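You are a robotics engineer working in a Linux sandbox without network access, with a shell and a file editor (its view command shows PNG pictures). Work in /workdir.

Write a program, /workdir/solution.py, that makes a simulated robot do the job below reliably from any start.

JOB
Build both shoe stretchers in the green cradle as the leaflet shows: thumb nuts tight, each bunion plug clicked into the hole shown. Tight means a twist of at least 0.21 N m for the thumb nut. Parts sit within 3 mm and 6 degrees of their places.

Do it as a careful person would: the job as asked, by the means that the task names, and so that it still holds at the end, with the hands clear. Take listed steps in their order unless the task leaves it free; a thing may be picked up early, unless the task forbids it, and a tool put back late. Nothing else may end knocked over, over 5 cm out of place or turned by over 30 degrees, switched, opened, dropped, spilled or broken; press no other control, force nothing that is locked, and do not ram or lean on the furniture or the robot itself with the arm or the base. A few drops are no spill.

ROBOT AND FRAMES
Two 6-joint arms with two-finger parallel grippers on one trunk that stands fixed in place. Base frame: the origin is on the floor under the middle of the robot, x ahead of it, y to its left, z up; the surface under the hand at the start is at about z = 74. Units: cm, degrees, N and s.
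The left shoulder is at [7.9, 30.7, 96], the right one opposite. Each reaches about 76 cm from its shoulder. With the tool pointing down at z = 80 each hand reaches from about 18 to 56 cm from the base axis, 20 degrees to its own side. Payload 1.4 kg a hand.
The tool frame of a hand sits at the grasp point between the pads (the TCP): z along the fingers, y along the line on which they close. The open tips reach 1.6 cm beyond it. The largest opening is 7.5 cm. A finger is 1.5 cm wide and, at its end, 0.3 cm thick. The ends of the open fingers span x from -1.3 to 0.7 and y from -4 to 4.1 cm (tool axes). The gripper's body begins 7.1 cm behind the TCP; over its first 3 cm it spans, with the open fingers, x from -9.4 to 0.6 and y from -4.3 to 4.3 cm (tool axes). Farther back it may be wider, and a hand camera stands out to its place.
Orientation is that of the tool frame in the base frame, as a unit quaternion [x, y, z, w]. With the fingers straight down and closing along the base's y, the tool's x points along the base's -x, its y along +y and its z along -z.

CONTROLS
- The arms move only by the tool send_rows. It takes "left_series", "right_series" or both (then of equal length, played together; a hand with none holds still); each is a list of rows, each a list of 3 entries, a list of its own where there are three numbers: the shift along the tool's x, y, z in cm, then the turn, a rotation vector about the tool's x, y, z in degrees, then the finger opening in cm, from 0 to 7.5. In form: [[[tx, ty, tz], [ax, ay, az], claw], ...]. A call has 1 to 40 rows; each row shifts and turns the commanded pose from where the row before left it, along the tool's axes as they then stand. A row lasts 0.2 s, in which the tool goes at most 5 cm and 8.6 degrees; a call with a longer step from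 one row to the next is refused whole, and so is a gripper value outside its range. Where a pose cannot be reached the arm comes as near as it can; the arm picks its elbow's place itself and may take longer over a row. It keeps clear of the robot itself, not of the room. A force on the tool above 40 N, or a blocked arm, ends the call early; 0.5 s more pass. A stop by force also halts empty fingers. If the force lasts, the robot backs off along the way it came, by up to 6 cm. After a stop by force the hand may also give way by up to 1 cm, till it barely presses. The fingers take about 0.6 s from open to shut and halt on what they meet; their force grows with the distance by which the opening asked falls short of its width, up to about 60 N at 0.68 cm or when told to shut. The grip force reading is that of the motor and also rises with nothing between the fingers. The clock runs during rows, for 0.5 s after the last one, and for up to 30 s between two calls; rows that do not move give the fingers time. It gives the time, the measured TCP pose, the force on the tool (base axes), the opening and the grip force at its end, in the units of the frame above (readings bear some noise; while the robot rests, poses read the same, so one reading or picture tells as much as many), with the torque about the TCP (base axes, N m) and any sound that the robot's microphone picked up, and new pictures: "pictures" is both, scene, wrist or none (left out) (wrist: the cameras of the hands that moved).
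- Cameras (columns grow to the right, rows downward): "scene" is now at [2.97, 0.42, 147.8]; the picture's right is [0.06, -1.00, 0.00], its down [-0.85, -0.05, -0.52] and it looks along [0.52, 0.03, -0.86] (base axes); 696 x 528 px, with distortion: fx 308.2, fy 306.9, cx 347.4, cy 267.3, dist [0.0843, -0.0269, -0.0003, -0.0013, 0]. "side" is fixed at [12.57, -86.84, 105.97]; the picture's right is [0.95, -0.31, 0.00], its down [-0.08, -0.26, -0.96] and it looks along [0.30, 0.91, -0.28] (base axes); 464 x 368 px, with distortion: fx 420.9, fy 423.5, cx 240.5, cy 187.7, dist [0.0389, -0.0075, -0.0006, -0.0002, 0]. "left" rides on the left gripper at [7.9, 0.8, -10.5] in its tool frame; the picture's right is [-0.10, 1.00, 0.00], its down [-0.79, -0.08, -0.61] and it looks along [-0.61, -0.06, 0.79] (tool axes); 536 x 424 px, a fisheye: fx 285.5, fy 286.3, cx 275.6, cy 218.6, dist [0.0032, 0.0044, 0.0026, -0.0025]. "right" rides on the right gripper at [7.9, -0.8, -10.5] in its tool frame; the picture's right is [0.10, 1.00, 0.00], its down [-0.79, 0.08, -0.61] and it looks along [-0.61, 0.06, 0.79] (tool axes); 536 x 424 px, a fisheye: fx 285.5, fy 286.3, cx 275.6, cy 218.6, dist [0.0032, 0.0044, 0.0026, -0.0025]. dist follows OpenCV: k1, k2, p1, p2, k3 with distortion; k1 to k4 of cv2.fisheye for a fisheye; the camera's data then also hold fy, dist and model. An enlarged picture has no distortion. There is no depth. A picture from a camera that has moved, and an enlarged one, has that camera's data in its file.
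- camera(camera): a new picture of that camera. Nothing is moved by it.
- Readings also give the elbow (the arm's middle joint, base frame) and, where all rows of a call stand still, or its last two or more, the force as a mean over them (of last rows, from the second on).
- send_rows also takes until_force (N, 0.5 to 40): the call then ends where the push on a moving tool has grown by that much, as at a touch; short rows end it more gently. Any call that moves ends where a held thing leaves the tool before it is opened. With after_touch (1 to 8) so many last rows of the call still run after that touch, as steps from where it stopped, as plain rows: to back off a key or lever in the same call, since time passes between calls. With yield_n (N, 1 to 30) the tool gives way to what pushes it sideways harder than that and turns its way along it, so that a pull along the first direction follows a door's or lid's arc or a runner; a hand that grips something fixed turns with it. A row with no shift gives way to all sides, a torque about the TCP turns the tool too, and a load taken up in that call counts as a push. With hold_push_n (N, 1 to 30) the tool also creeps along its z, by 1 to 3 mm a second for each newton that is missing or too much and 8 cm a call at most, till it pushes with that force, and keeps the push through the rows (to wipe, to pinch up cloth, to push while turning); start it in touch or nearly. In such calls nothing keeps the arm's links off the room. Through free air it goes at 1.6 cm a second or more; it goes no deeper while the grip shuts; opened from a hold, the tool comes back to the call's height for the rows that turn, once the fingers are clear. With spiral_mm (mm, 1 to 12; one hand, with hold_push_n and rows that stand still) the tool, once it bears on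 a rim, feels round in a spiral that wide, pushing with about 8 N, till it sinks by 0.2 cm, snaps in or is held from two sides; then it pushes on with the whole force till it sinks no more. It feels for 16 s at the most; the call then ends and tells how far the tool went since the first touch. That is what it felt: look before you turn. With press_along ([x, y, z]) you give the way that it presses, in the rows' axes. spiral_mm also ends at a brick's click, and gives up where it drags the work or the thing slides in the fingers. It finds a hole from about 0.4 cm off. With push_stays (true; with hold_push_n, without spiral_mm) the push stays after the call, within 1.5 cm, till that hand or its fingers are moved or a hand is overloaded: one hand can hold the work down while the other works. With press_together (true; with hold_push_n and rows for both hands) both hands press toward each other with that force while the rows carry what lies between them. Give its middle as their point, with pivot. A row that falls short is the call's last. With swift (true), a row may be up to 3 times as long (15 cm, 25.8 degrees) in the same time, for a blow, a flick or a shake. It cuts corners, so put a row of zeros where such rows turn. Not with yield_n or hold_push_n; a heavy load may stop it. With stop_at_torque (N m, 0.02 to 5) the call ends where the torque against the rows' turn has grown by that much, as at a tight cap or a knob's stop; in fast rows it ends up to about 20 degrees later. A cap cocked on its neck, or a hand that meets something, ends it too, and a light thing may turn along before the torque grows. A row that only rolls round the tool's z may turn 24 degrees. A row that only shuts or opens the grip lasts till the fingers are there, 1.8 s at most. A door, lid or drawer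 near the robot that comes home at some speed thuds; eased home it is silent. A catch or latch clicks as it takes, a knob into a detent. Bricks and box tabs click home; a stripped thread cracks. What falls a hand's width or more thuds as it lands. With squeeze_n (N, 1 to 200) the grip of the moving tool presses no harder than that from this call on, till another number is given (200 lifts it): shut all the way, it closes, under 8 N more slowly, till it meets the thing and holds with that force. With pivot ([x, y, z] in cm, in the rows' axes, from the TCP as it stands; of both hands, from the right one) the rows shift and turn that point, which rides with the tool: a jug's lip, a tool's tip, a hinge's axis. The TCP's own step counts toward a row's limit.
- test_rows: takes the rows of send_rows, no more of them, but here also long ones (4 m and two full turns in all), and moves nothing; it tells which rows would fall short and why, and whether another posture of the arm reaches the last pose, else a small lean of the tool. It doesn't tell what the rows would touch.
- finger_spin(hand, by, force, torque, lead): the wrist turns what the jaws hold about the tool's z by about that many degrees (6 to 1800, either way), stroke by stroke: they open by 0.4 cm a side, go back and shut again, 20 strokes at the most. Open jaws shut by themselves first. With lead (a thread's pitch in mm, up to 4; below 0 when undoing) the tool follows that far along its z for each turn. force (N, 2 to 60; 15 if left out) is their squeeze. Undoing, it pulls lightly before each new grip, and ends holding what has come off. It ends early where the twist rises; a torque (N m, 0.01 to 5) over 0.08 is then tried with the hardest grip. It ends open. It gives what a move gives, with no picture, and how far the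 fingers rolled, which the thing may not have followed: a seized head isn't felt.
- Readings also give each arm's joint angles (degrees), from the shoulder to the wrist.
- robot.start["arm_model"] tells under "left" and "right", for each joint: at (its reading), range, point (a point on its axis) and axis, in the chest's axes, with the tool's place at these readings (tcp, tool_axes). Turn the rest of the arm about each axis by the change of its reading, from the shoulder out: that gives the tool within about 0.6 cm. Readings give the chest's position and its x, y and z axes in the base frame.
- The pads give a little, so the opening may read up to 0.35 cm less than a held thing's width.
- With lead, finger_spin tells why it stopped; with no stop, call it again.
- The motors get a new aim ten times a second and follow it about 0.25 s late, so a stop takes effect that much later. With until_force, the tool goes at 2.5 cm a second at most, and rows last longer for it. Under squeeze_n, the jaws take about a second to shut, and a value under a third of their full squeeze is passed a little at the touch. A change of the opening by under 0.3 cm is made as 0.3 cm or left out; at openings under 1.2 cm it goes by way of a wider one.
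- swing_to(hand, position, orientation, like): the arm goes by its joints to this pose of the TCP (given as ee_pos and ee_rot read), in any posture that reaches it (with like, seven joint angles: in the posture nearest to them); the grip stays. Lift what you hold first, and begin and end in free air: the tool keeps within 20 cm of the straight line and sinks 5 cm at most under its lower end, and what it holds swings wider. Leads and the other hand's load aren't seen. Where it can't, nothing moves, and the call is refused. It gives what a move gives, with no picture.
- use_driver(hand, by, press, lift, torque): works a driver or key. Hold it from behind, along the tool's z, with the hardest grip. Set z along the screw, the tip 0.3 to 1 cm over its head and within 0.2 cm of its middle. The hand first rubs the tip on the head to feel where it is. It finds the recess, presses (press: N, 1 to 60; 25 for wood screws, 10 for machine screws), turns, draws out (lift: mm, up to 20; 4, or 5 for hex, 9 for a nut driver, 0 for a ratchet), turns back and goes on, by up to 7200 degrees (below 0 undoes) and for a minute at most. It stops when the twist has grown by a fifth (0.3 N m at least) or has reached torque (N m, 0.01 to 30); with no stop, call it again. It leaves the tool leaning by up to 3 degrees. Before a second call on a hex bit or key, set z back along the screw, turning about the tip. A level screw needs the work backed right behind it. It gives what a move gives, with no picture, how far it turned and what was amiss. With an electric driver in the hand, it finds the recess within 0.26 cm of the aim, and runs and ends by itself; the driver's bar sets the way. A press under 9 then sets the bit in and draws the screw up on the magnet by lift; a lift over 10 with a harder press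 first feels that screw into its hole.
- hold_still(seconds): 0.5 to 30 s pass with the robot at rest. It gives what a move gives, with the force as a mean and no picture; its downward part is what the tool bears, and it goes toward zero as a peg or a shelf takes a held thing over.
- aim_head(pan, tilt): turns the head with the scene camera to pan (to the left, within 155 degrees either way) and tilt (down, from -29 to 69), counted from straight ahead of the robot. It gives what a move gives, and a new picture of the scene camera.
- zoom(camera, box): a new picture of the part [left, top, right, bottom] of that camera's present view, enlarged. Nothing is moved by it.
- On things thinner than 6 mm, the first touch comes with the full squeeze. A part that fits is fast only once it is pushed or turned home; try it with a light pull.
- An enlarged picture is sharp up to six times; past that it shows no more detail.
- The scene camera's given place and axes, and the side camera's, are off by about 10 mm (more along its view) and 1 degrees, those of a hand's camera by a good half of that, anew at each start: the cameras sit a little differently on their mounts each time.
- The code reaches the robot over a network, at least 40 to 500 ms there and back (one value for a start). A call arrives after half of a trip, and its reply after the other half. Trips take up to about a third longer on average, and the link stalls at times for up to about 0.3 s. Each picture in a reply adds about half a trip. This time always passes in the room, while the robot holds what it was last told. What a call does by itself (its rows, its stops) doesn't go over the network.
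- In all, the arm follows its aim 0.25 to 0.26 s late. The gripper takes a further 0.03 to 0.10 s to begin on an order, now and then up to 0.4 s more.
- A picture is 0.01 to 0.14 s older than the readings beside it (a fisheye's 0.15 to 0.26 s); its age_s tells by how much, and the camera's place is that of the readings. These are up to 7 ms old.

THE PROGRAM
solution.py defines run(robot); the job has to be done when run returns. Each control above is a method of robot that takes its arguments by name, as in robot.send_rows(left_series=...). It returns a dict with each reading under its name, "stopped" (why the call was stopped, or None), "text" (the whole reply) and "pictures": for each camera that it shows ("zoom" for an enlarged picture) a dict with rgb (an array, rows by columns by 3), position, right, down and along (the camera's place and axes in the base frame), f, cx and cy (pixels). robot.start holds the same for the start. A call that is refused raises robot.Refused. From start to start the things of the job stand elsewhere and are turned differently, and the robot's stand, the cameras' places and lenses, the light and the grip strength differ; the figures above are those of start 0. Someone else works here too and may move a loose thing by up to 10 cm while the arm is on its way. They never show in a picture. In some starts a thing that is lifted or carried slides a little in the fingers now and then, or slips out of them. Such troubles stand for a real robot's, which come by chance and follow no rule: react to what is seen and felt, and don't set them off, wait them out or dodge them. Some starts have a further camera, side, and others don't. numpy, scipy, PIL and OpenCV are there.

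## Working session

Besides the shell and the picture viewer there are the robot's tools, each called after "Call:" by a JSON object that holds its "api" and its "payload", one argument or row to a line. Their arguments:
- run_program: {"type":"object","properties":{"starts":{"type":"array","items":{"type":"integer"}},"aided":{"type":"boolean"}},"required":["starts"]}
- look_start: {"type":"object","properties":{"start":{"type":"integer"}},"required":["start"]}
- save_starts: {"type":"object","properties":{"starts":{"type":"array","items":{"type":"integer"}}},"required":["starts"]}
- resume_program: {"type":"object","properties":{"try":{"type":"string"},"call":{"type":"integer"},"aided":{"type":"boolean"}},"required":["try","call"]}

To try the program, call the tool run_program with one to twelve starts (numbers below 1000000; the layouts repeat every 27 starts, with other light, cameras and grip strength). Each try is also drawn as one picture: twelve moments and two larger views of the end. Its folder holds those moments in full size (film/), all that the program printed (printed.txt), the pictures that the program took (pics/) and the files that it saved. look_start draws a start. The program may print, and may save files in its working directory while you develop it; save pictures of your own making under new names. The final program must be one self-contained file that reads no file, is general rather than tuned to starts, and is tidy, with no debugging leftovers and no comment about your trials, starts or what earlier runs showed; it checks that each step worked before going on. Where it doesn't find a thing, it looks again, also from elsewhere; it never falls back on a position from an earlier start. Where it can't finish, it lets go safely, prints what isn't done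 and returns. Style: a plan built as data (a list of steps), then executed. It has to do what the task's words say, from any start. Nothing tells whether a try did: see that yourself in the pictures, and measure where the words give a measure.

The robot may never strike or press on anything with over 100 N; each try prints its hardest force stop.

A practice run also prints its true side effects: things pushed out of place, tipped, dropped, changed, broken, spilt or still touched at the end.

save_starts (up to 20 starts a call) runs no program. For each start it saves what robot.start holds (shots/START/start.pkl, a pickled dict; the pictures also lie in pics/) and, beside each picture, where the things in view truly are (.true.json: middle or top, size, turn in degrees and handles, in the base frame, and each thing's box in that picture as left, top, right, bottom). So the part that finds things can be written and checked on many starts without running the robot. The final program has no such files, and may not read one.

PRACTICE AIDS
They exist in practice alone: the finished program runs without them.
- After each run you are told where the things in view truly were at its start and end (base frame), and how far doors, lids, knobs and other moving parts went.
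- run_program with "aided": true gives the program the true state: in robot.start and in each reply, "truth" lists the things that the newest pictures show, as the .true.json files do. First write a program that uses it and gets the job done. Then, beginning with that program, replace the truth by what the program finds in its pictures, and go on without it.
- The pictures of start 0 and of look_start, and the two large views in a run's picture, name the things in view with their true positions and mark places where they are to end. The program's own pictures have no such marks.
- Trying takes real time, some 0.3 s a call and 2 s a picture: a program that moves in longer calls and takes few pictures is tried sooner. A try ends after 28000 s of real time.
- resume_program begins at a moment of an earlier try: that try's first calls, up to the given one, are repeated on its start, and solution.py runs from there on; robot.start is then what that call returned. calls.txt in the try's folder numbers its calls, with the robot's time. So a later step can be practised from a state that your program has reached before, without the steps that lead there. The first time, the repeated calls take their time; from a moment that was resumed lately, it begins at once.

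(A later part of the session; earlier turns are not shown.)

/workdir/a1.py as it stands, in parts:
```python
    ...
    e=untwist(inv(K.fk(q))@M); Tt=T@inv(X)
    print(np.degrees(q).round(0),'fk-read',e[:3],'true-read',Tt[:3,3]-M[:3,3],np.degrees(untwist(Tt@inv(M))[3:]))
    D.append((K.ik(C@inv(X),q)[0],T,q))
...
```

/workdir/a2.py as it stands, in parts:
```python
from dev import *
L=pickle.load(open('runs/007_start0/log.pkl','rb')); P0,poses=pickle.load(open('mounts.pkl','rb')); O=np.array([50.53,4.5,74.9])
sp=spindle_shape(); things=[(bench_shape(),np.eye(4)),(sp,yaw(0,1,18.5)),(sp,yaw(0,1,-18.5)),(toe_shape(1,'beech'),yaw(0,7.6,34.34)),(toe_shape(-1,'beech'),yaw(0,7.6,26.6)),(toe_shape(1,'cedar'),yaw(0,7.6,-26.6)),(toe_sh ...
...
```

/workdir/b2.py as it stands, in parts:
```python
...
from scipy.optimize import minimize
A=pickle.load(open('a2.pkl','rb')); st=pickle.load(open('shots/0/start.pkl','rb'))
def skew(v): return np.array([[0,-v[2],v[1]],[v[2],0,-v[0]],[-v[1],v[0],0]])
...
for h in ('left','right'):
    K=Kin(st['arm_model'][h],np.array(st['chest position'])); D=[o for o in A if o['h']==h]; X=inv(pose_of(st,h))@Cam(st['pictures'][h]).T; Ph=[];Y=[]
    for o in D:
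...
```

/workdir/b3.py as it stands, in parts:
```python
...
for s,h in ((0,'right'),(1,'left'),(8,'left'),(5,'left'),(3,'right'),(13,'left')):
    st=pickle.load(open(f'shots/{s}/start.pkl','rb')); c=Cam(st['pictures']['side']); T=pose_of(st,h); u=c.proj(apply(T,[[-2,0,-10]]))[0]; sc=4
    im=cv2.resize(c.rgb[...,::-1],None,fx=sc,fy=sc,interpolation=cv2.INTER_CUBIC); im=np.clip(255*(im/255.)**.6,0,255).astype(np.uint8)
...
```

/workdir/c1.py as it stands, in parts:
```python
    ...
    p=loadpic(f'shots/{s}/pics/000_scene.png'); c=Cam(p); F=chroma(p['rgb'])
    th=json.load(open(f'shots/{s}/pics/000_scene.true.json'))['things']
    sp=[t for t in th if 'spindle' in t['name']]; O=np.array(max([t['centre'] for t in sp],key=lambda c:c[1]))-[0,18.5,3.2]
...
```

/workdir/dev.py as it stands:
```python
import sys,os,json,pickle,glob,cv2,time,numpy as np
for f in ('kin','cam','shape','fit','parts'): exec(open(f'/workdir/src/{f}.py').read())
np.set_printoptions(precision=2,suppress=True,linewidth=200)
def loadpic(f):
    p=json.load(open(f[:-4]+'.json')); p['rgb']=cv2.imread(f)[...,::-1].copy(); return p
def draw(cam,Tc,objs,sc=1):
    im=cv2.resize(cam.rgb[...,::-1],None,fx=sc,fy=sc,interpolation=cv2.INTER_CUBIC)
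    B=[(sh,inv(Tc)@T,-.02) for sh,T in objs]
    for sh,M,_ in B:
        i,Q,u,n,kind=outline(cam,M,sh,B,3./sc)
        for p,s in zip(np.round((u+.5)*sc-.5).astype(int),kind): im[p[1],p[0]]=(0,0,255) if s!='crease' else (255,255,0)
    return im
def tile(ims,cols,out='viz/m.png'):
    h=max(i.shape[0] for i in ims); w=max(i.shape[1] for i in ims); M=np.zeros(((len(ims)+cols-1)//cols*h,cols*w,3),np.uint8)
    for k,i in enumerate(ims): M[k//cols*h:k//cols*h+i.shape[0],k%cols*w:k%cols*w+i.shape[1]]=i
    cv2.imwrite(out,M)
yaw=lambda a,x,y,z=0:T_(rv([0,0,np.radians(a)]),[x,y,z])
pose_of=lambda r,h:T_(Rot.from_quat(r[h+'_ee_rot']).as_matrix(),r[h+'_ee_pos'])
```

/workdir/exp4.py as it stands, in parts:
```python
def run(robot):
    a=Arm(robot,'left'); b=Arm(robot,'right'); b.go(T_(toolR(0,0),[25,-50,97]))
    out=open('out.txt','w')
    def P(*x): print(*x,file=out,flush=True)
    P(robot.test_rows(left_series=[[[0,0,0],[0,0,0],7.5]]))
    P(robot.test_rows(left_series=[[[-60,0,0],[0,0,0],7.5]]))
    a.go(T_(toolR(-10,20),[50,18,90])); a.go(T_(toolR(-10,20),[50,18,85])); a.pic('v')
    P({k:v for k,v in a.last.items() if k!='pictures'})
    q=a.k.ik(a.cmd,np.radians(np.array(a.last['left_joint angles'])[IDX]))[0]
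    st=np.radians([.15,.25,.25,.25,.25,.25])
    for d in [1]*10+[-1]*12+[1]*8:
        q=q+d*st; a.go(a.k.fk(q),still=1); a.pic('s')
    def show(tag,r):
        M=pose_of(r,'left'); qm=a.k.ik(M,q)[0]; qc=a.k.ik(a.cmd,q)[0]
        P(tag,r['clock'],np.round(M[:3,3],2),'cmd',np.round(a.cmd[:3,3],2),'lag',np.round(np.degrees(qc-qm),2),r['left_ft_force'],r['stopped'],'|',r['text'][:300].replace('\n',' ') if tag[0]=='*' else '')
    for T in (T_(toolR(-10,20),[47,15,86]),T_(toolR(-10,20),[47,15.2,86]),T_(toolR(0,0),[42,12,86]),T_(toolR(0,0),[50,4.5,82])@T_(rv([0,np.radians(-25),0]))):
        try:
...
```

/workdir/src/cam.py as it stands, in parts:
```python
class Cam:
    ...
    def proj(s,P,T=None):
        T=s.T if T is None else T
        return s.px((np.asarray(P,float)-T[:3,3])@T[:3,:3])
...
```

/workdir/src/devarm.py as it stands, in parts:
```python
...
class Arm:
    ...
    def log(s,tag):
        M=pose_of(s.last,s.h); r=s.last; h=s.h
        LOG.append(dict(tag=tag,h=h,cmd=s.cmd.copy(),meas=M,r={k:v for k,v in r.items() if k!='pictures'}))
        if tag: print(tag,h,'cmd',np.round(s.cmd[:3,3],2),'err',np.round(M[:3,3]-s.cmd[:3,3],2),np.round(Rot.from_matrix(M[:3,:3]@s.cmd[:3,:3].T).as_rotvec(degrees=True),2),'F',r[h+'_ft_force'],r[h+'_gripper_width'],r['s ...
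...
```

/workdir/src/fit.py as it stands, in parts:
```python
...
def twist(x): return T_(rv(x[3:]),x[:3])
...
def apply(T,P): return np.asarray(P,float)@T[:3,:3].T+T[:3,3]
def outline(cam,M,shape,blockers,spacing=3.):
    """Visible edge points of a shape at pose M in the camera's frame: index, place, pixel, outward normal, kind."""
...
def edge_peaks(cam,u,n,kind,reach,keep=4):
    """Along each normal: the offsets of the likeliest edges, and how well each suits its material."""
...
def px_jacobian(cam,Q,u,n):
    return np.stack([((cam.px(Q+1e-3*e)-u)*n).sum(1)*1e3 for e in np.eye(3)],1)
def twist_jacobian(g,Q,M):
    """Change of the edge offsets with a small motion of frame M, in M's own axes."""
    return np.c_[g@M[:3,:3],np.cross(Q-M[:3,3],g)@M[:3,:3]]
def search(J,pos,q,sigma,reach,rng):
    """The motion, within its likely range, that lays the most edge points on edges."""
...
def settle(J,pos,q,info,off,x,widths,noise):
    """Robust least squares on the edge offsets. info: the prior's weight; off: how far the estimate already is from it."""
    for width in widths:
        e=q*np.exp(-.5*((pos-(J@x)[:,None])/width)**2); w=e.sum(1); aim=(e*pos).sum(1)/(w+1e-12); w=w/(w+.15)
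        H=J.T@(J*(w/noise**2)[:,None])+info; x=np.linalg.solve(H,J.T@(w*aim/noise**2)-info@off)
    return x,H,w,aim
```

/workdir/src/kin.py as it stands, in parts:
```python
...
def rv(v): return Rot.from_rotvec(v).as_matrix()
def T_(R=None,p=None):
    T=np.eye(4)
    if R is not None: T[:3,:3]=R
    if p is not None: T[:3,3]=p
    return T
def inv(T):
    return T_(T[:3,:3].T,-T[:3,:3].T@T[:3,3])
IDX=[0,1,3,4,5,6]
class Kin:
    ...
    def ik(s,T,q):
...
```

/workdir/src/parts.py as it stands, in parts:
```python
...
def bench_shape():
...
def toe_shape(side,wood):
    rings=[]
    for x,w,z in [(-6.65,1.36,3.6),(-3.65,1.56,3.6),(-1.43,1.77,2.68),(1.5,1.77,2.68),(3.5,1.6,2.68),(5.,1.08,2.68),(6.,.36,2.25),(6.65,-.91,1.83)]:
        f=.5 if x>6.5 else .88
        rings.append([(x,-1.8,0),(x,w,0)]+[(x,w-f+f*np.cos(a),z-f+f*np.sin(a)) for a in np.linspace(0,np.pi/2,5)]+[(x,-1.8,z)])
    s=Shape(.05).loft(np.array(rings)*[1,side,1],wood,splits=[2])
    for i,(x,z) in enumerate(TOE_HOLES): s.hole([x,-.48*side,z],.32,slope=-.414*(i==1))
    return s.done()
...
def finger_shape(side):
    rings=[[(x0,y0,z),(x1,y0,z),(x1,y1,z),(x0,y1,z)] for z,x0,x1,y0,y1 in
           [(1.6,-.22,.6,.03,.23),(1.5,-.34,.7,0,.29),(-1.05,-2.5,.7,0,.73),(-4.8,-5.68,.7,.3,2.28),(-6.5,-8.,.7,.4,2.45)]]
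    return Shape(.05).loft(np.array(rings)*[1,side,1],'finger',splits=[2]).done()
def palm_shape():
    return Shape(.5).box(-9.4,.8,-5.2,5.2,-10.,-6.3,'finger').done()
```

```bash
cd /workdir && cat > b4.py <<'EOF'
from dev import *
L=pickle.load(open('runs/008_start0/log.pkl','rb')); P0,poses=pickle.load(open('mounts.pkl','rb')); O=np.array([50.53,4.5,74.9]); st=pickle.load(open('shots/0/start.pkl','rb'))
things=[(bench_shape(),np.eye(4)),(toe_shape(1,'cedar'),yaw(0,7.6,-26.6)),(toe_shape(-1,'cedar'),yaw(0,7.6,-34.34))]
fg={m:finger_shape(m) for m in (1,-1)}; palm=palm_shape(); rng=np.random.default_rng(0); ims=[]; h='left'
K=Kin(st['arm_model'][h],np.array(st['chest position'])); X=inv(pose_of(st,h))@Cam(st['pictures'][h]).T; Tc=None; z=None
for k,e in enumerate(L):
    if 'pic' not in e: continue
    G=poses[0]; cam=Cam(e['pic']); sig=np.r_[[.8]*3,[.05]*3]
    if Tc is None: Tc=cam.T.copy(); Tc[:3,3]-=O
    for it,reach in enumerate((40,15,6,4,4)):
        B=[(sh,inv(Tc)@T,-.02) for sh,T in things]; Js=[];ps=[];qs=[]
        for sh,M,_ in B:
            idx,Q,u,n,kind=outline(cam,M,sh,B+[(fg[m],G@T_(None,[0,m*3.75,0]),.15) for m in fg]+[(palm,G,.1)],3.)
            if len(idx)<3: continue
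            pos,q=edge_peaks(cam,u,n,kind,reach); Js.append(-twist_jacobian(px_jacobian(cam,Q,u,n),Q,np.eye(4))); ps.append(pos); qs.append(q)
        J,pos,q=map(np.vstack,(Js,ps,qs))
        x=search(J,pos,q,sig/(1+2*it),reach,rng) if it<2 else np.zeros(6)
        x,H,w,aim=settle(J,pos,q,np.diag(sig**-2.),np.zeros(6),x,[3,2,2,1.5,1.2,1.] if it<3 else [1.]*4,2.); Tc=Tc@twist(x)
    q=np.radians(np.array(e['r'][h+'_joint angles'])[IDX]); R=cam.T@inv(X); Tt=T_(None,O)@Tc@G
    v=np.degrees([K.ik(T,q)[0] for T in (L[k-1]['cmd'],R,Tt)]); 
    if z is None: z=v.copy(); z[1]=z[0]; p0=Tt[:3,3]-R[:3,3]
    d=v-z; print('cmd',d[0,:2],'read',d[1],'true-read',(v[2]-v[1])-(z[2]-z[0]),Tt[:3,3]-R[:3,3]-p0,round(w.mean(),2))
    if len(ims)<1 or k>len(L)-20: ims.append(draw(cam,Tc,things))
tile([ims[0],ims[-1]],2)
EOF
python3 b4.py
```

```text
cmd [0. 0.] read [-0.09 -0.59 -0.48  0.18 -0.17 -0.03] true-read [ 0.09  0.59  0.48 -0.18  0.17  0.03] [0. 0. 0.] 0.68
cmd [0.15 0.25] read [ 0.01 -0.57  0.41 -0.11 -0.14  0.24] true-read [ 0.    0.66  0.53 -0.52  0.16 -0.05] [ 0.12  0.04 -0.05] 0.67
cmd [0.3 0.5] read [ 0.08 -0.07  0.4   0.3   0.07  0.22] true-read [ 0.    0.68  0.53 -0.54  0.15 -0.01] [ 0.12  0.03 -0.05] 0.68
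cmd [0.45 0.75] read [0.27 0.09 0.58 0.33 0.51 0.57] true-read [ 0.09  0.55  0.63 -0.58  0.23  0.04] [ 0.09 -0.02  0.01] 0.68
cmd [0.6 1. ] read [0.44 0.22 0.95 0.64 0.86 0.96] true-read [ 0.01  0.6   0.52 -0.51  0.2   0.03] [0.13 0.03 0.04] 0.67
cmd [0.75 1.25] read [0.58 0.33 1.31 0.68 1.07 1.01] true-read [-0.03  0.6   0.54 -0.51  0.17 -0.01] [0.13 0.05 0.05] 0.68
cmd [0.9 1.5] read [0.71 0.79 1.44 1.25 1.22 1.42] true-read [-0.04  0.58  0.54 -0.5   0.19 -0.02] [0.13 0.06 0.08] 0.68
cmd [1.05 1.75] read [0.79 0.98 1.75 1.34 1.35 1.43] true-read [-0.05  0.66  0.43 -0.43  0.18 -0.02] [0.15 0.06 0.08] 0.68
cmd [1.2 2. ] read [0.92 1.22 2.   1.38 1.57 1.86] true-read [-0.08  0.63  0.4  -0.39  0.18 -0.08] [0.16 0.08 0.12] 0.67
cmd [1.35 2.25] read [1.13 1.49 2.29 1.75 1.96 2.21] true-read [-0.1   0.6   0.48 -0.48  0.17 -0.06] [0.16 0.08 0.13] 0.66
cmd [1.5 2.5] read [1.27 1.66 2.6  1.83 2.08 2.2 ] true-read [-0.11  0.61  0.47 -0.42  0.2  -0.04] [0.15 0.09 0.14] 0.66
cmd [1.35 2.25] read [1.24 1.69 2.64 2.06 2.07 2.15] true-read [-0.06  0.64  0.45 -0.44  0.2   0.  ] [0.15 0.05 0.14] 0.67
cmd [1.2 2. ] read [1.21 1.66 2.6  2.02 2.05 2.14] true-read [-0.02  0.66  0.46 -0.43  0.22  0.03] [0.13 0.03 0.11] 0.66
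cmd [1.05 1.75] read [1.06 1.63 2.44 1.83 1.93 1.99] true-read [ 0.13  0.7   0.46 -0.43  0.29  0.06] [ 0.1  -0.05  0.08] 0.67
cmd [0.9 1.5] read [1.06 1.58 1.97 1.79 1.93 1.84] true-read [ 0.13  0.72  0.52 -0.45  0.28  0.05] [ 0.06 -0.04  0.02] 0.67
cmd [0.75 1.25] read [0.9  1.58 1.77 1.45 1.48 1.6 ] true-read [ 0.28  0.77  0.38 -0.37  0.29  0.04] [ 0.06 -0.15  0.03] 0.68
cmd [0.6 1. ] read [0.81 1.52 1.66 1.14 1.15 1.24] true-read [ 0.3   0.81  0.4  -0.42  0.26  0.04] [ 0.06 -0.18 -0.02] 0.67
cmd [0.45 0.75] read [0.66 1.48 1.18 0.96 0.97 0.99] true-read [ 0.3   0.83  0.4  -0.44  0.24  0.06] [ 0.06 -0.18 -0.06] 0.67
cmd [0.3 0.5] read [0.58 1.32 1.11 0.62 0.83 1.01] true-read [ 0.31  0.8   0.47 -0.5   0.25  0.03] [ 0.05 -0.18 -0.08] 0.68
cmd [0.15 0.25] read [0.43 1.1  0.93 0.52 0.57 0.58] true-read [ 0.32  0.84  0.46 -0.5   0.26  0.07] [ 0.04 -0.19 -0.11] 0.68
cmd [ 0. -0.] read [0.3  0.78 0.53 0.33 0.34 0.23] true-read [ 0.35  0.8   0.54 -0.58  0.25  0.07] [ 0.04 -0.21 -0.13] 0.67
cmd [-0.15 -0.25] read [0.2  0.55 0.27 0.26 0.33 0.25] true-read [ 0.34  0.8   0.53 -0.56  0.26  0.04] [ 0.04 -0.2  -0.14] 0.67
cmd [-0.3 -0.5] read [ 0.06  0.19  0.03 -0.21  0.08 -0.17] true-read [ 0.35  0.8   0.57 -0.63  0.25  0.05] [ 0.04 -0.21 -0.18] 0.67
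cmd [-0.15 -0.25] read [ 0.08  0.24  0.11 -0.44  0.06 -0.13] true-read [ 0.33  0.74  0.55 -0.58  0.26  0.02] [ 0.06 -0.18 -0.13] 0.68
cmd [ 0. -0.] read [ 0.11  0.25  0.12 -0.37  0.11 -0.13] true-read [ 0.29  0.71  0.57 -0.61  0.22  0.02] [ 0.06 -0.17 -0.12] 0.68
cmd [0.15 0.25] read [ 0.16  0.31  0.12 -0.13  0.13  0.08] true-read [ 0.23  0.67  0.59 -0.56  0.19 -0.02] [ 0.06 -0.12 -0.09] 0.68
cmd [0.3 0.5] read [0.34 0.27 0.37 0.09 0.28 0.33] true-read [ 0.07  0.71  0.48 -0.54  0.17 -0.02] [ 0.13 -0.01 -0.06] 0.67
cmd [0.45 0.75] read [0.35 0.33 0.97 0.3  0.31 0.5 ] true-read [ 0.05  0.68  0.51 -0.52  0.15 -0.04] [ 0.11 -0.01 -0.03] 0.68
cmd [0.6 1. ] read [0.4  0.37 0.99 0.47 0.75 0.61] true-read [ 0.01  0.65  0.49 -0.46  0.16 -0.01] [0.12 0.02 0.02] 0.68
cmd [0.75 1.25] read [0.51 0.45 1.18 0.83 1.06 1.14] true-read [-0.04  0.61  0.55 -0.54  0.15 -0.04] [0.13 0.05 0.03] 0.67
cmd [0.9 1.5] read [0.68 0.53 1.61 0.92 1.21 1.15] true-read [-0.05  0.65  0.45 -0.45  0.17 -0.06] [0.15 0.06 0.06] 0.68
```

View /workdir/runs/008_start0/film.png

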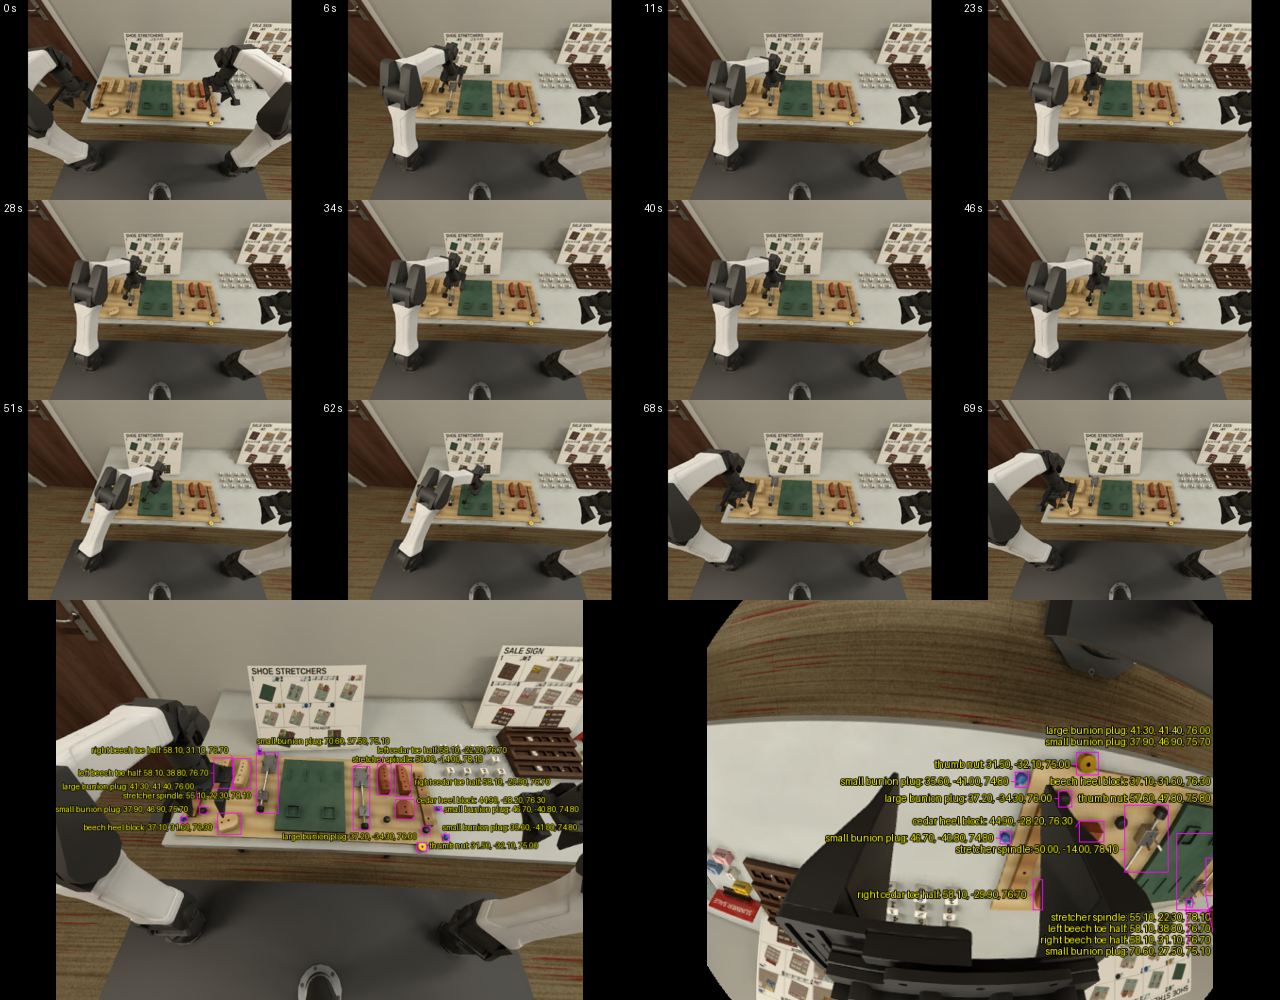

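```bash
cd /workdir && cat > b5.py <<'EOF'
from dev import *
rng=np.random.default_rng(0); B=bench_shape(); ims=[]
def fitcam(c,O):
    Tc=c.T.copy(); Tc[:3,3]-=O; sig=np.r_[[1.]*3,[.02]*3]
    for it,reach in enumerate((20,8,4,4)):
        M=inv(Tc); idx,Q,u,n,kind=outline(c,M,B,[(B,M,-.02)],3.); pos,q=edge_peaks(c,u,n,kind,reach); J=-twist_jacobian(px_jacobian(c,Q,u,n),Q,np.eye(4))
        x=search(J,pos,q,sig/(1+2*it),reach,rng) if it<2 else np.zeros(6)
        x,H,w,aim=settle(J,pos,q,np.diag(sig**-2.),np.zeros(6),x,[3,2,2,1.5,1.2,1.],2.); Tc=Tc@twist(x)
    return Tc
for s in (0,1,7,9,12,15):
    st=pickle.load(open(f'shots/{s}/start.pkl','rb')); tr=json.load(open(f'shots/{s}/pics/000_scene.true.json'))['things']
    t=[t for t in tr if t['name']=='left cedar toe half'][0]['centre']; O=np.array([t[0]-7.6,t[1]+26.6,74.9]); c=Cam(st['pictures']['scene']); Tc=fitcam(c,O)
    X,Y=np.meshgrid(np.arange(60,-40,-.2),np.arange(70,-90,-.2),indexing='ij'); u=c.proj(np.stack([X,Y,X*0-.87],-1),Tc).astype(np.float32)
    im=cv2.remap(c.rgb[...,::-1].copy(),u[...,0],u[...,1],cv2.INTER_CUBIC); im[::50,::5]=(0,0,255); im[::5,::50]=(0,0,255); ims.append(im[:,100:])
    if s==0:
        z=Cam(loadpic('runs/002_start0/pics/001_zoom.png')); b=z.onz(np.array([[108,484],[619,469.]]),-.87,Tc); print('bottom',b)
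        for uv,y in zip([(37,48),(651,40)],b[:,1]):
            d=Tc[:3,:3]@z.ray(np.array(uv,float)); print('top',Tc[:3,3]+d*(y-Tc[1,3])/d[1])
        for zz in (88,89,90,91): print(zz,c.onz(np.array([[122,375],[560,374.],[350,372]]),zz-74.9,Tc)+O)
    if s==1:
        for zz in (88,89,90,91): print(zz,c.onz(np.array([[140,315],[590,362.]])/.9,zz-74.9,Tc)+O)
        d=Cam(st['pictures']['side']); Td=fitcam(d,O)
        for zz in (88,89,90,91): print('side',zz,d.onz(np.array([[355,237],[343,150.]]),zz-74.9,Td)+O)
tile(ims,3)
EOF
python3 b5.py
```

```text
bottom [[ 20.85  21.76  -0.87]
 [ 24.51 -19.08  -0.87]]
top [29.19 21.76 29.1 ]
top [ 47.13 -19.08  20.89]
88 [[ 14.89  41.45  88.  ]
 [ 18.01 -38.58  88.  ]
 [ 16.37   0.38  88.  ]]
89 [[ 14.7   40.79  89.  ]
 [ 17.77 -37.92  89.  ]
 [ 16.16   0.39  89.  ]]
90 [[ 14.52  40.13  90.  ]
 [ 17.53 -37.26  90.  ]
 [ 15.96   0.41  90.  ]]
91 [[ 14.34  39.47  91.  ]
 [ 17.3  -36.6   91.  ]
 [ 15.75   0.43  91.  ]]
88 [[  9.17  39.75  88.  ]
 [ 15.11 -56.96  88.  ]]
89 [[  9.08  39.07  89.  ]
 [ 14.92 -55.99  89.  ]]
90 [[  9.    38.4   90.  ]
 [ 14.73 -55.01  90.  ]]
91 [[  8.91  37.72  91.  ]
 [ 14.55 -54.04  91.  ]]
side 88 [[ 19.99  53.91  88.  ]
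 [ 16.41 -45.5   88.  ]]
side 89 [[ 20.27  57.08  89.  ]
 [ 16.83 -38.38  89.  ]]
side 90 [[ 20.55  60.26  90.  ]
 [ 17.25 -31.26  90.  ]]
side 91 [[ 20.83  63.44  91.  ]
 [ 17.68 -24.15  91.  ]]
```

View /workdir/viz/m.png

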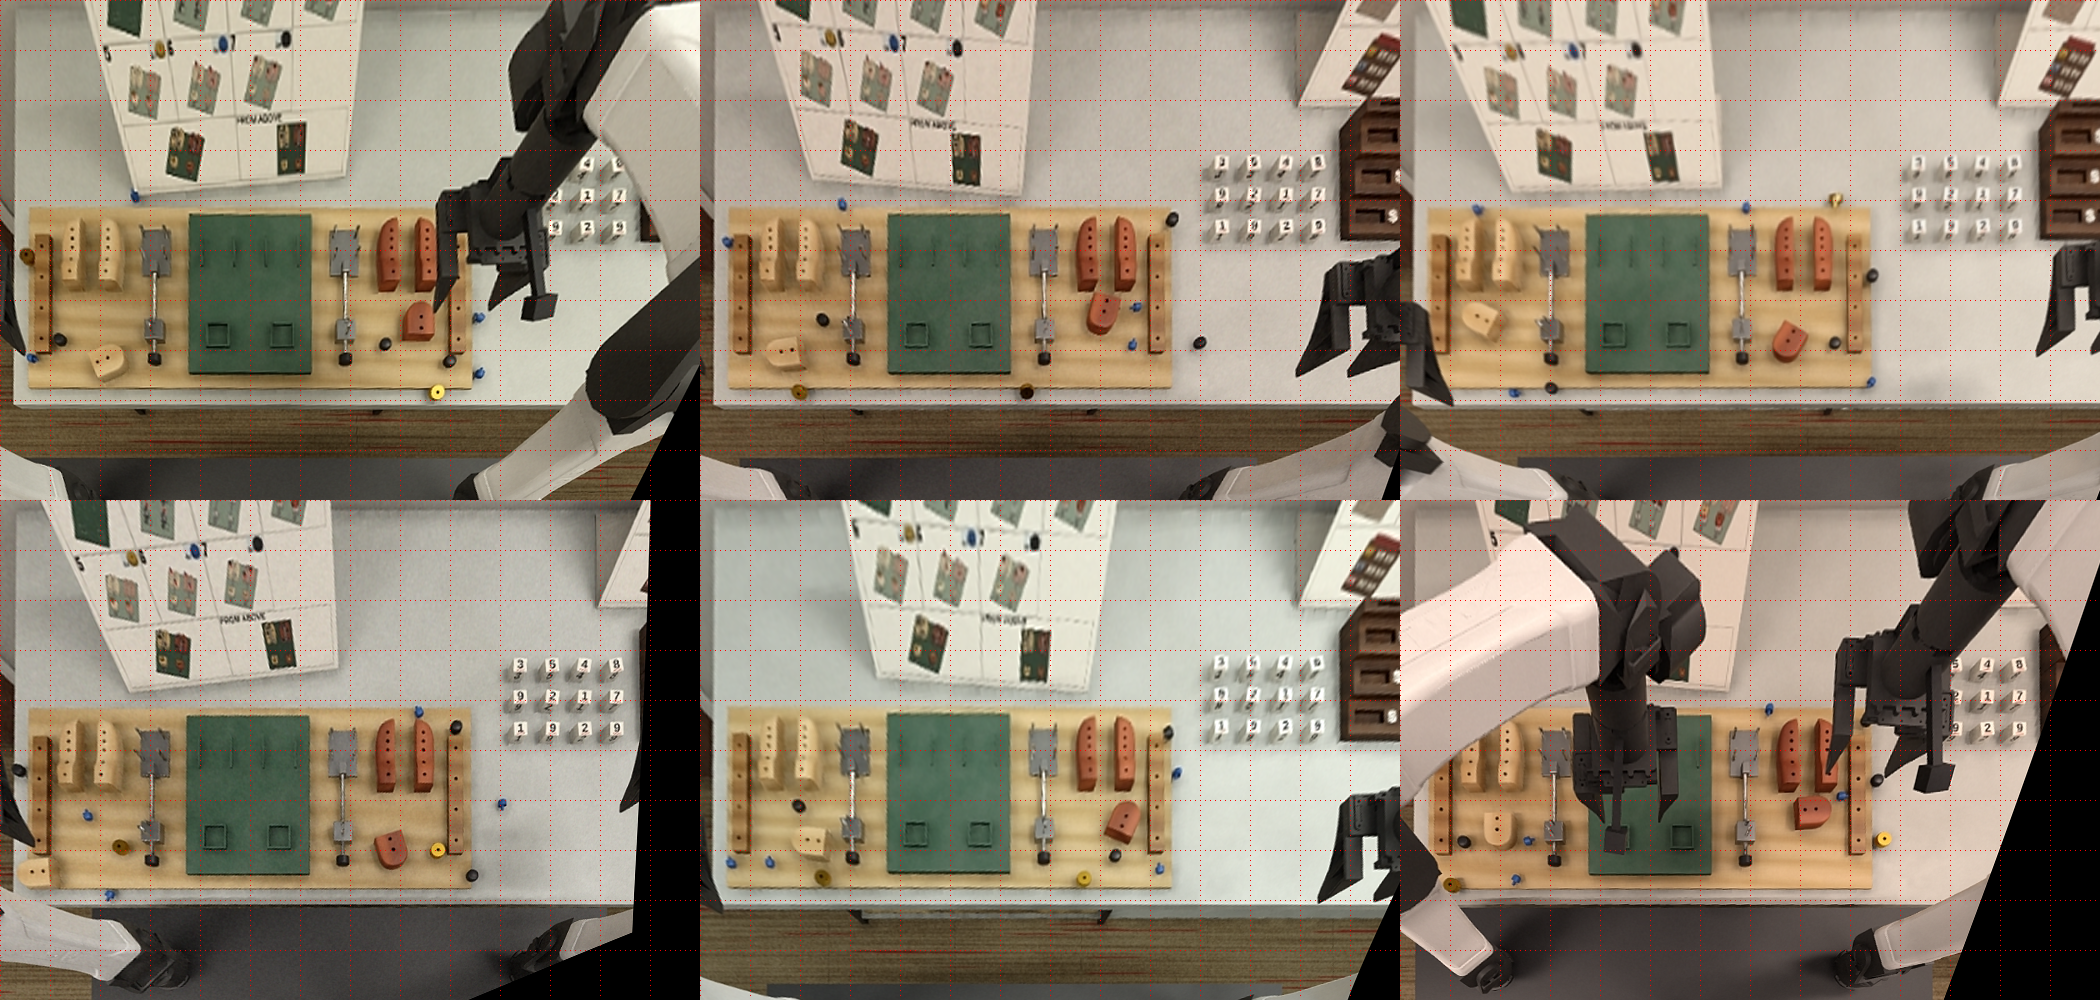

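```bash
cd /workdir && cat >> b5.py <<'EOF'
from scipy.optimize import least_squares
st=pickle.load(open('shots/0/start.pkl','rb')); c=Cam(st['pictures']['scene']); Tc=fitcam(c,np.array([50.5,4.5,74.9])); z=Cam(loadpic('runs/002_start0/pics/001_zoom.png'))
def frame(p): return yaw(p[2],p[0],p[1],-.87)@T_(rv([0,-np.radians(p[3]),0]))
def res(p): return (z.proj(apply(frame(p),[[0,p[4],0],[0,-p[4],0],[p[5],p[4],0],[p[5],-p[4],0]]),Tc)-[[108,484],[619,469],[37,48],[651,40]]).ravel()
r=least_squares(res,[22,1,5,55,20,30]); print(r.x,r.fun); F=frame(r.x)
def onsheet(uv):
    M=inv(F)@Tc; d=z.ray(np.array(uv,float))@M[:3,:3].T; return M[:3,3]-d*(M[2,3]/d[:,2:])
print(onsheet([[452,372],[521,370],[519,458],[451,460]])); print(onsheet([[116,135],[183,149],[163,228],[94,212]]))
X,Y=np.meshgrid(np.arange(33,-2,-.04),np.arange(22,-22,-.04),indexing='ij'); u=z.proj(apply(F,np.stack([X,Y,X*0],-1)),Tc).astype(np.float32)
im=cv2.remap(z.rgb[...,::-1].copy(),u[...,0],u[...,1],cv2.INTER_CUBIC); im[75::125,::5]=(0,0,255); im[::5,50::125]=(0,0,255); cv2.imwrite('viz/m.png',im)
EOF
python3 b5.py | tail -9
```

```text
[22.65  1.56  5.45 63.55 20.5  30.15] [-2.68  1.06 -2.37 -0.86  2.28  1.33  1.93 -1.54]
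[[  8.13  -7.07   0.  ]
 [  8.13 -12.4    0.  ]
 [  1.12 -12.51   0.  ]
 [  1.13  -7.05   0.  ]]
[[24.97 16.19  0.  ]
 [24.01 11.73  0.  ]
 [18.95 13.7   0.  ]
 [20.11 18.41  0.  ]]
```

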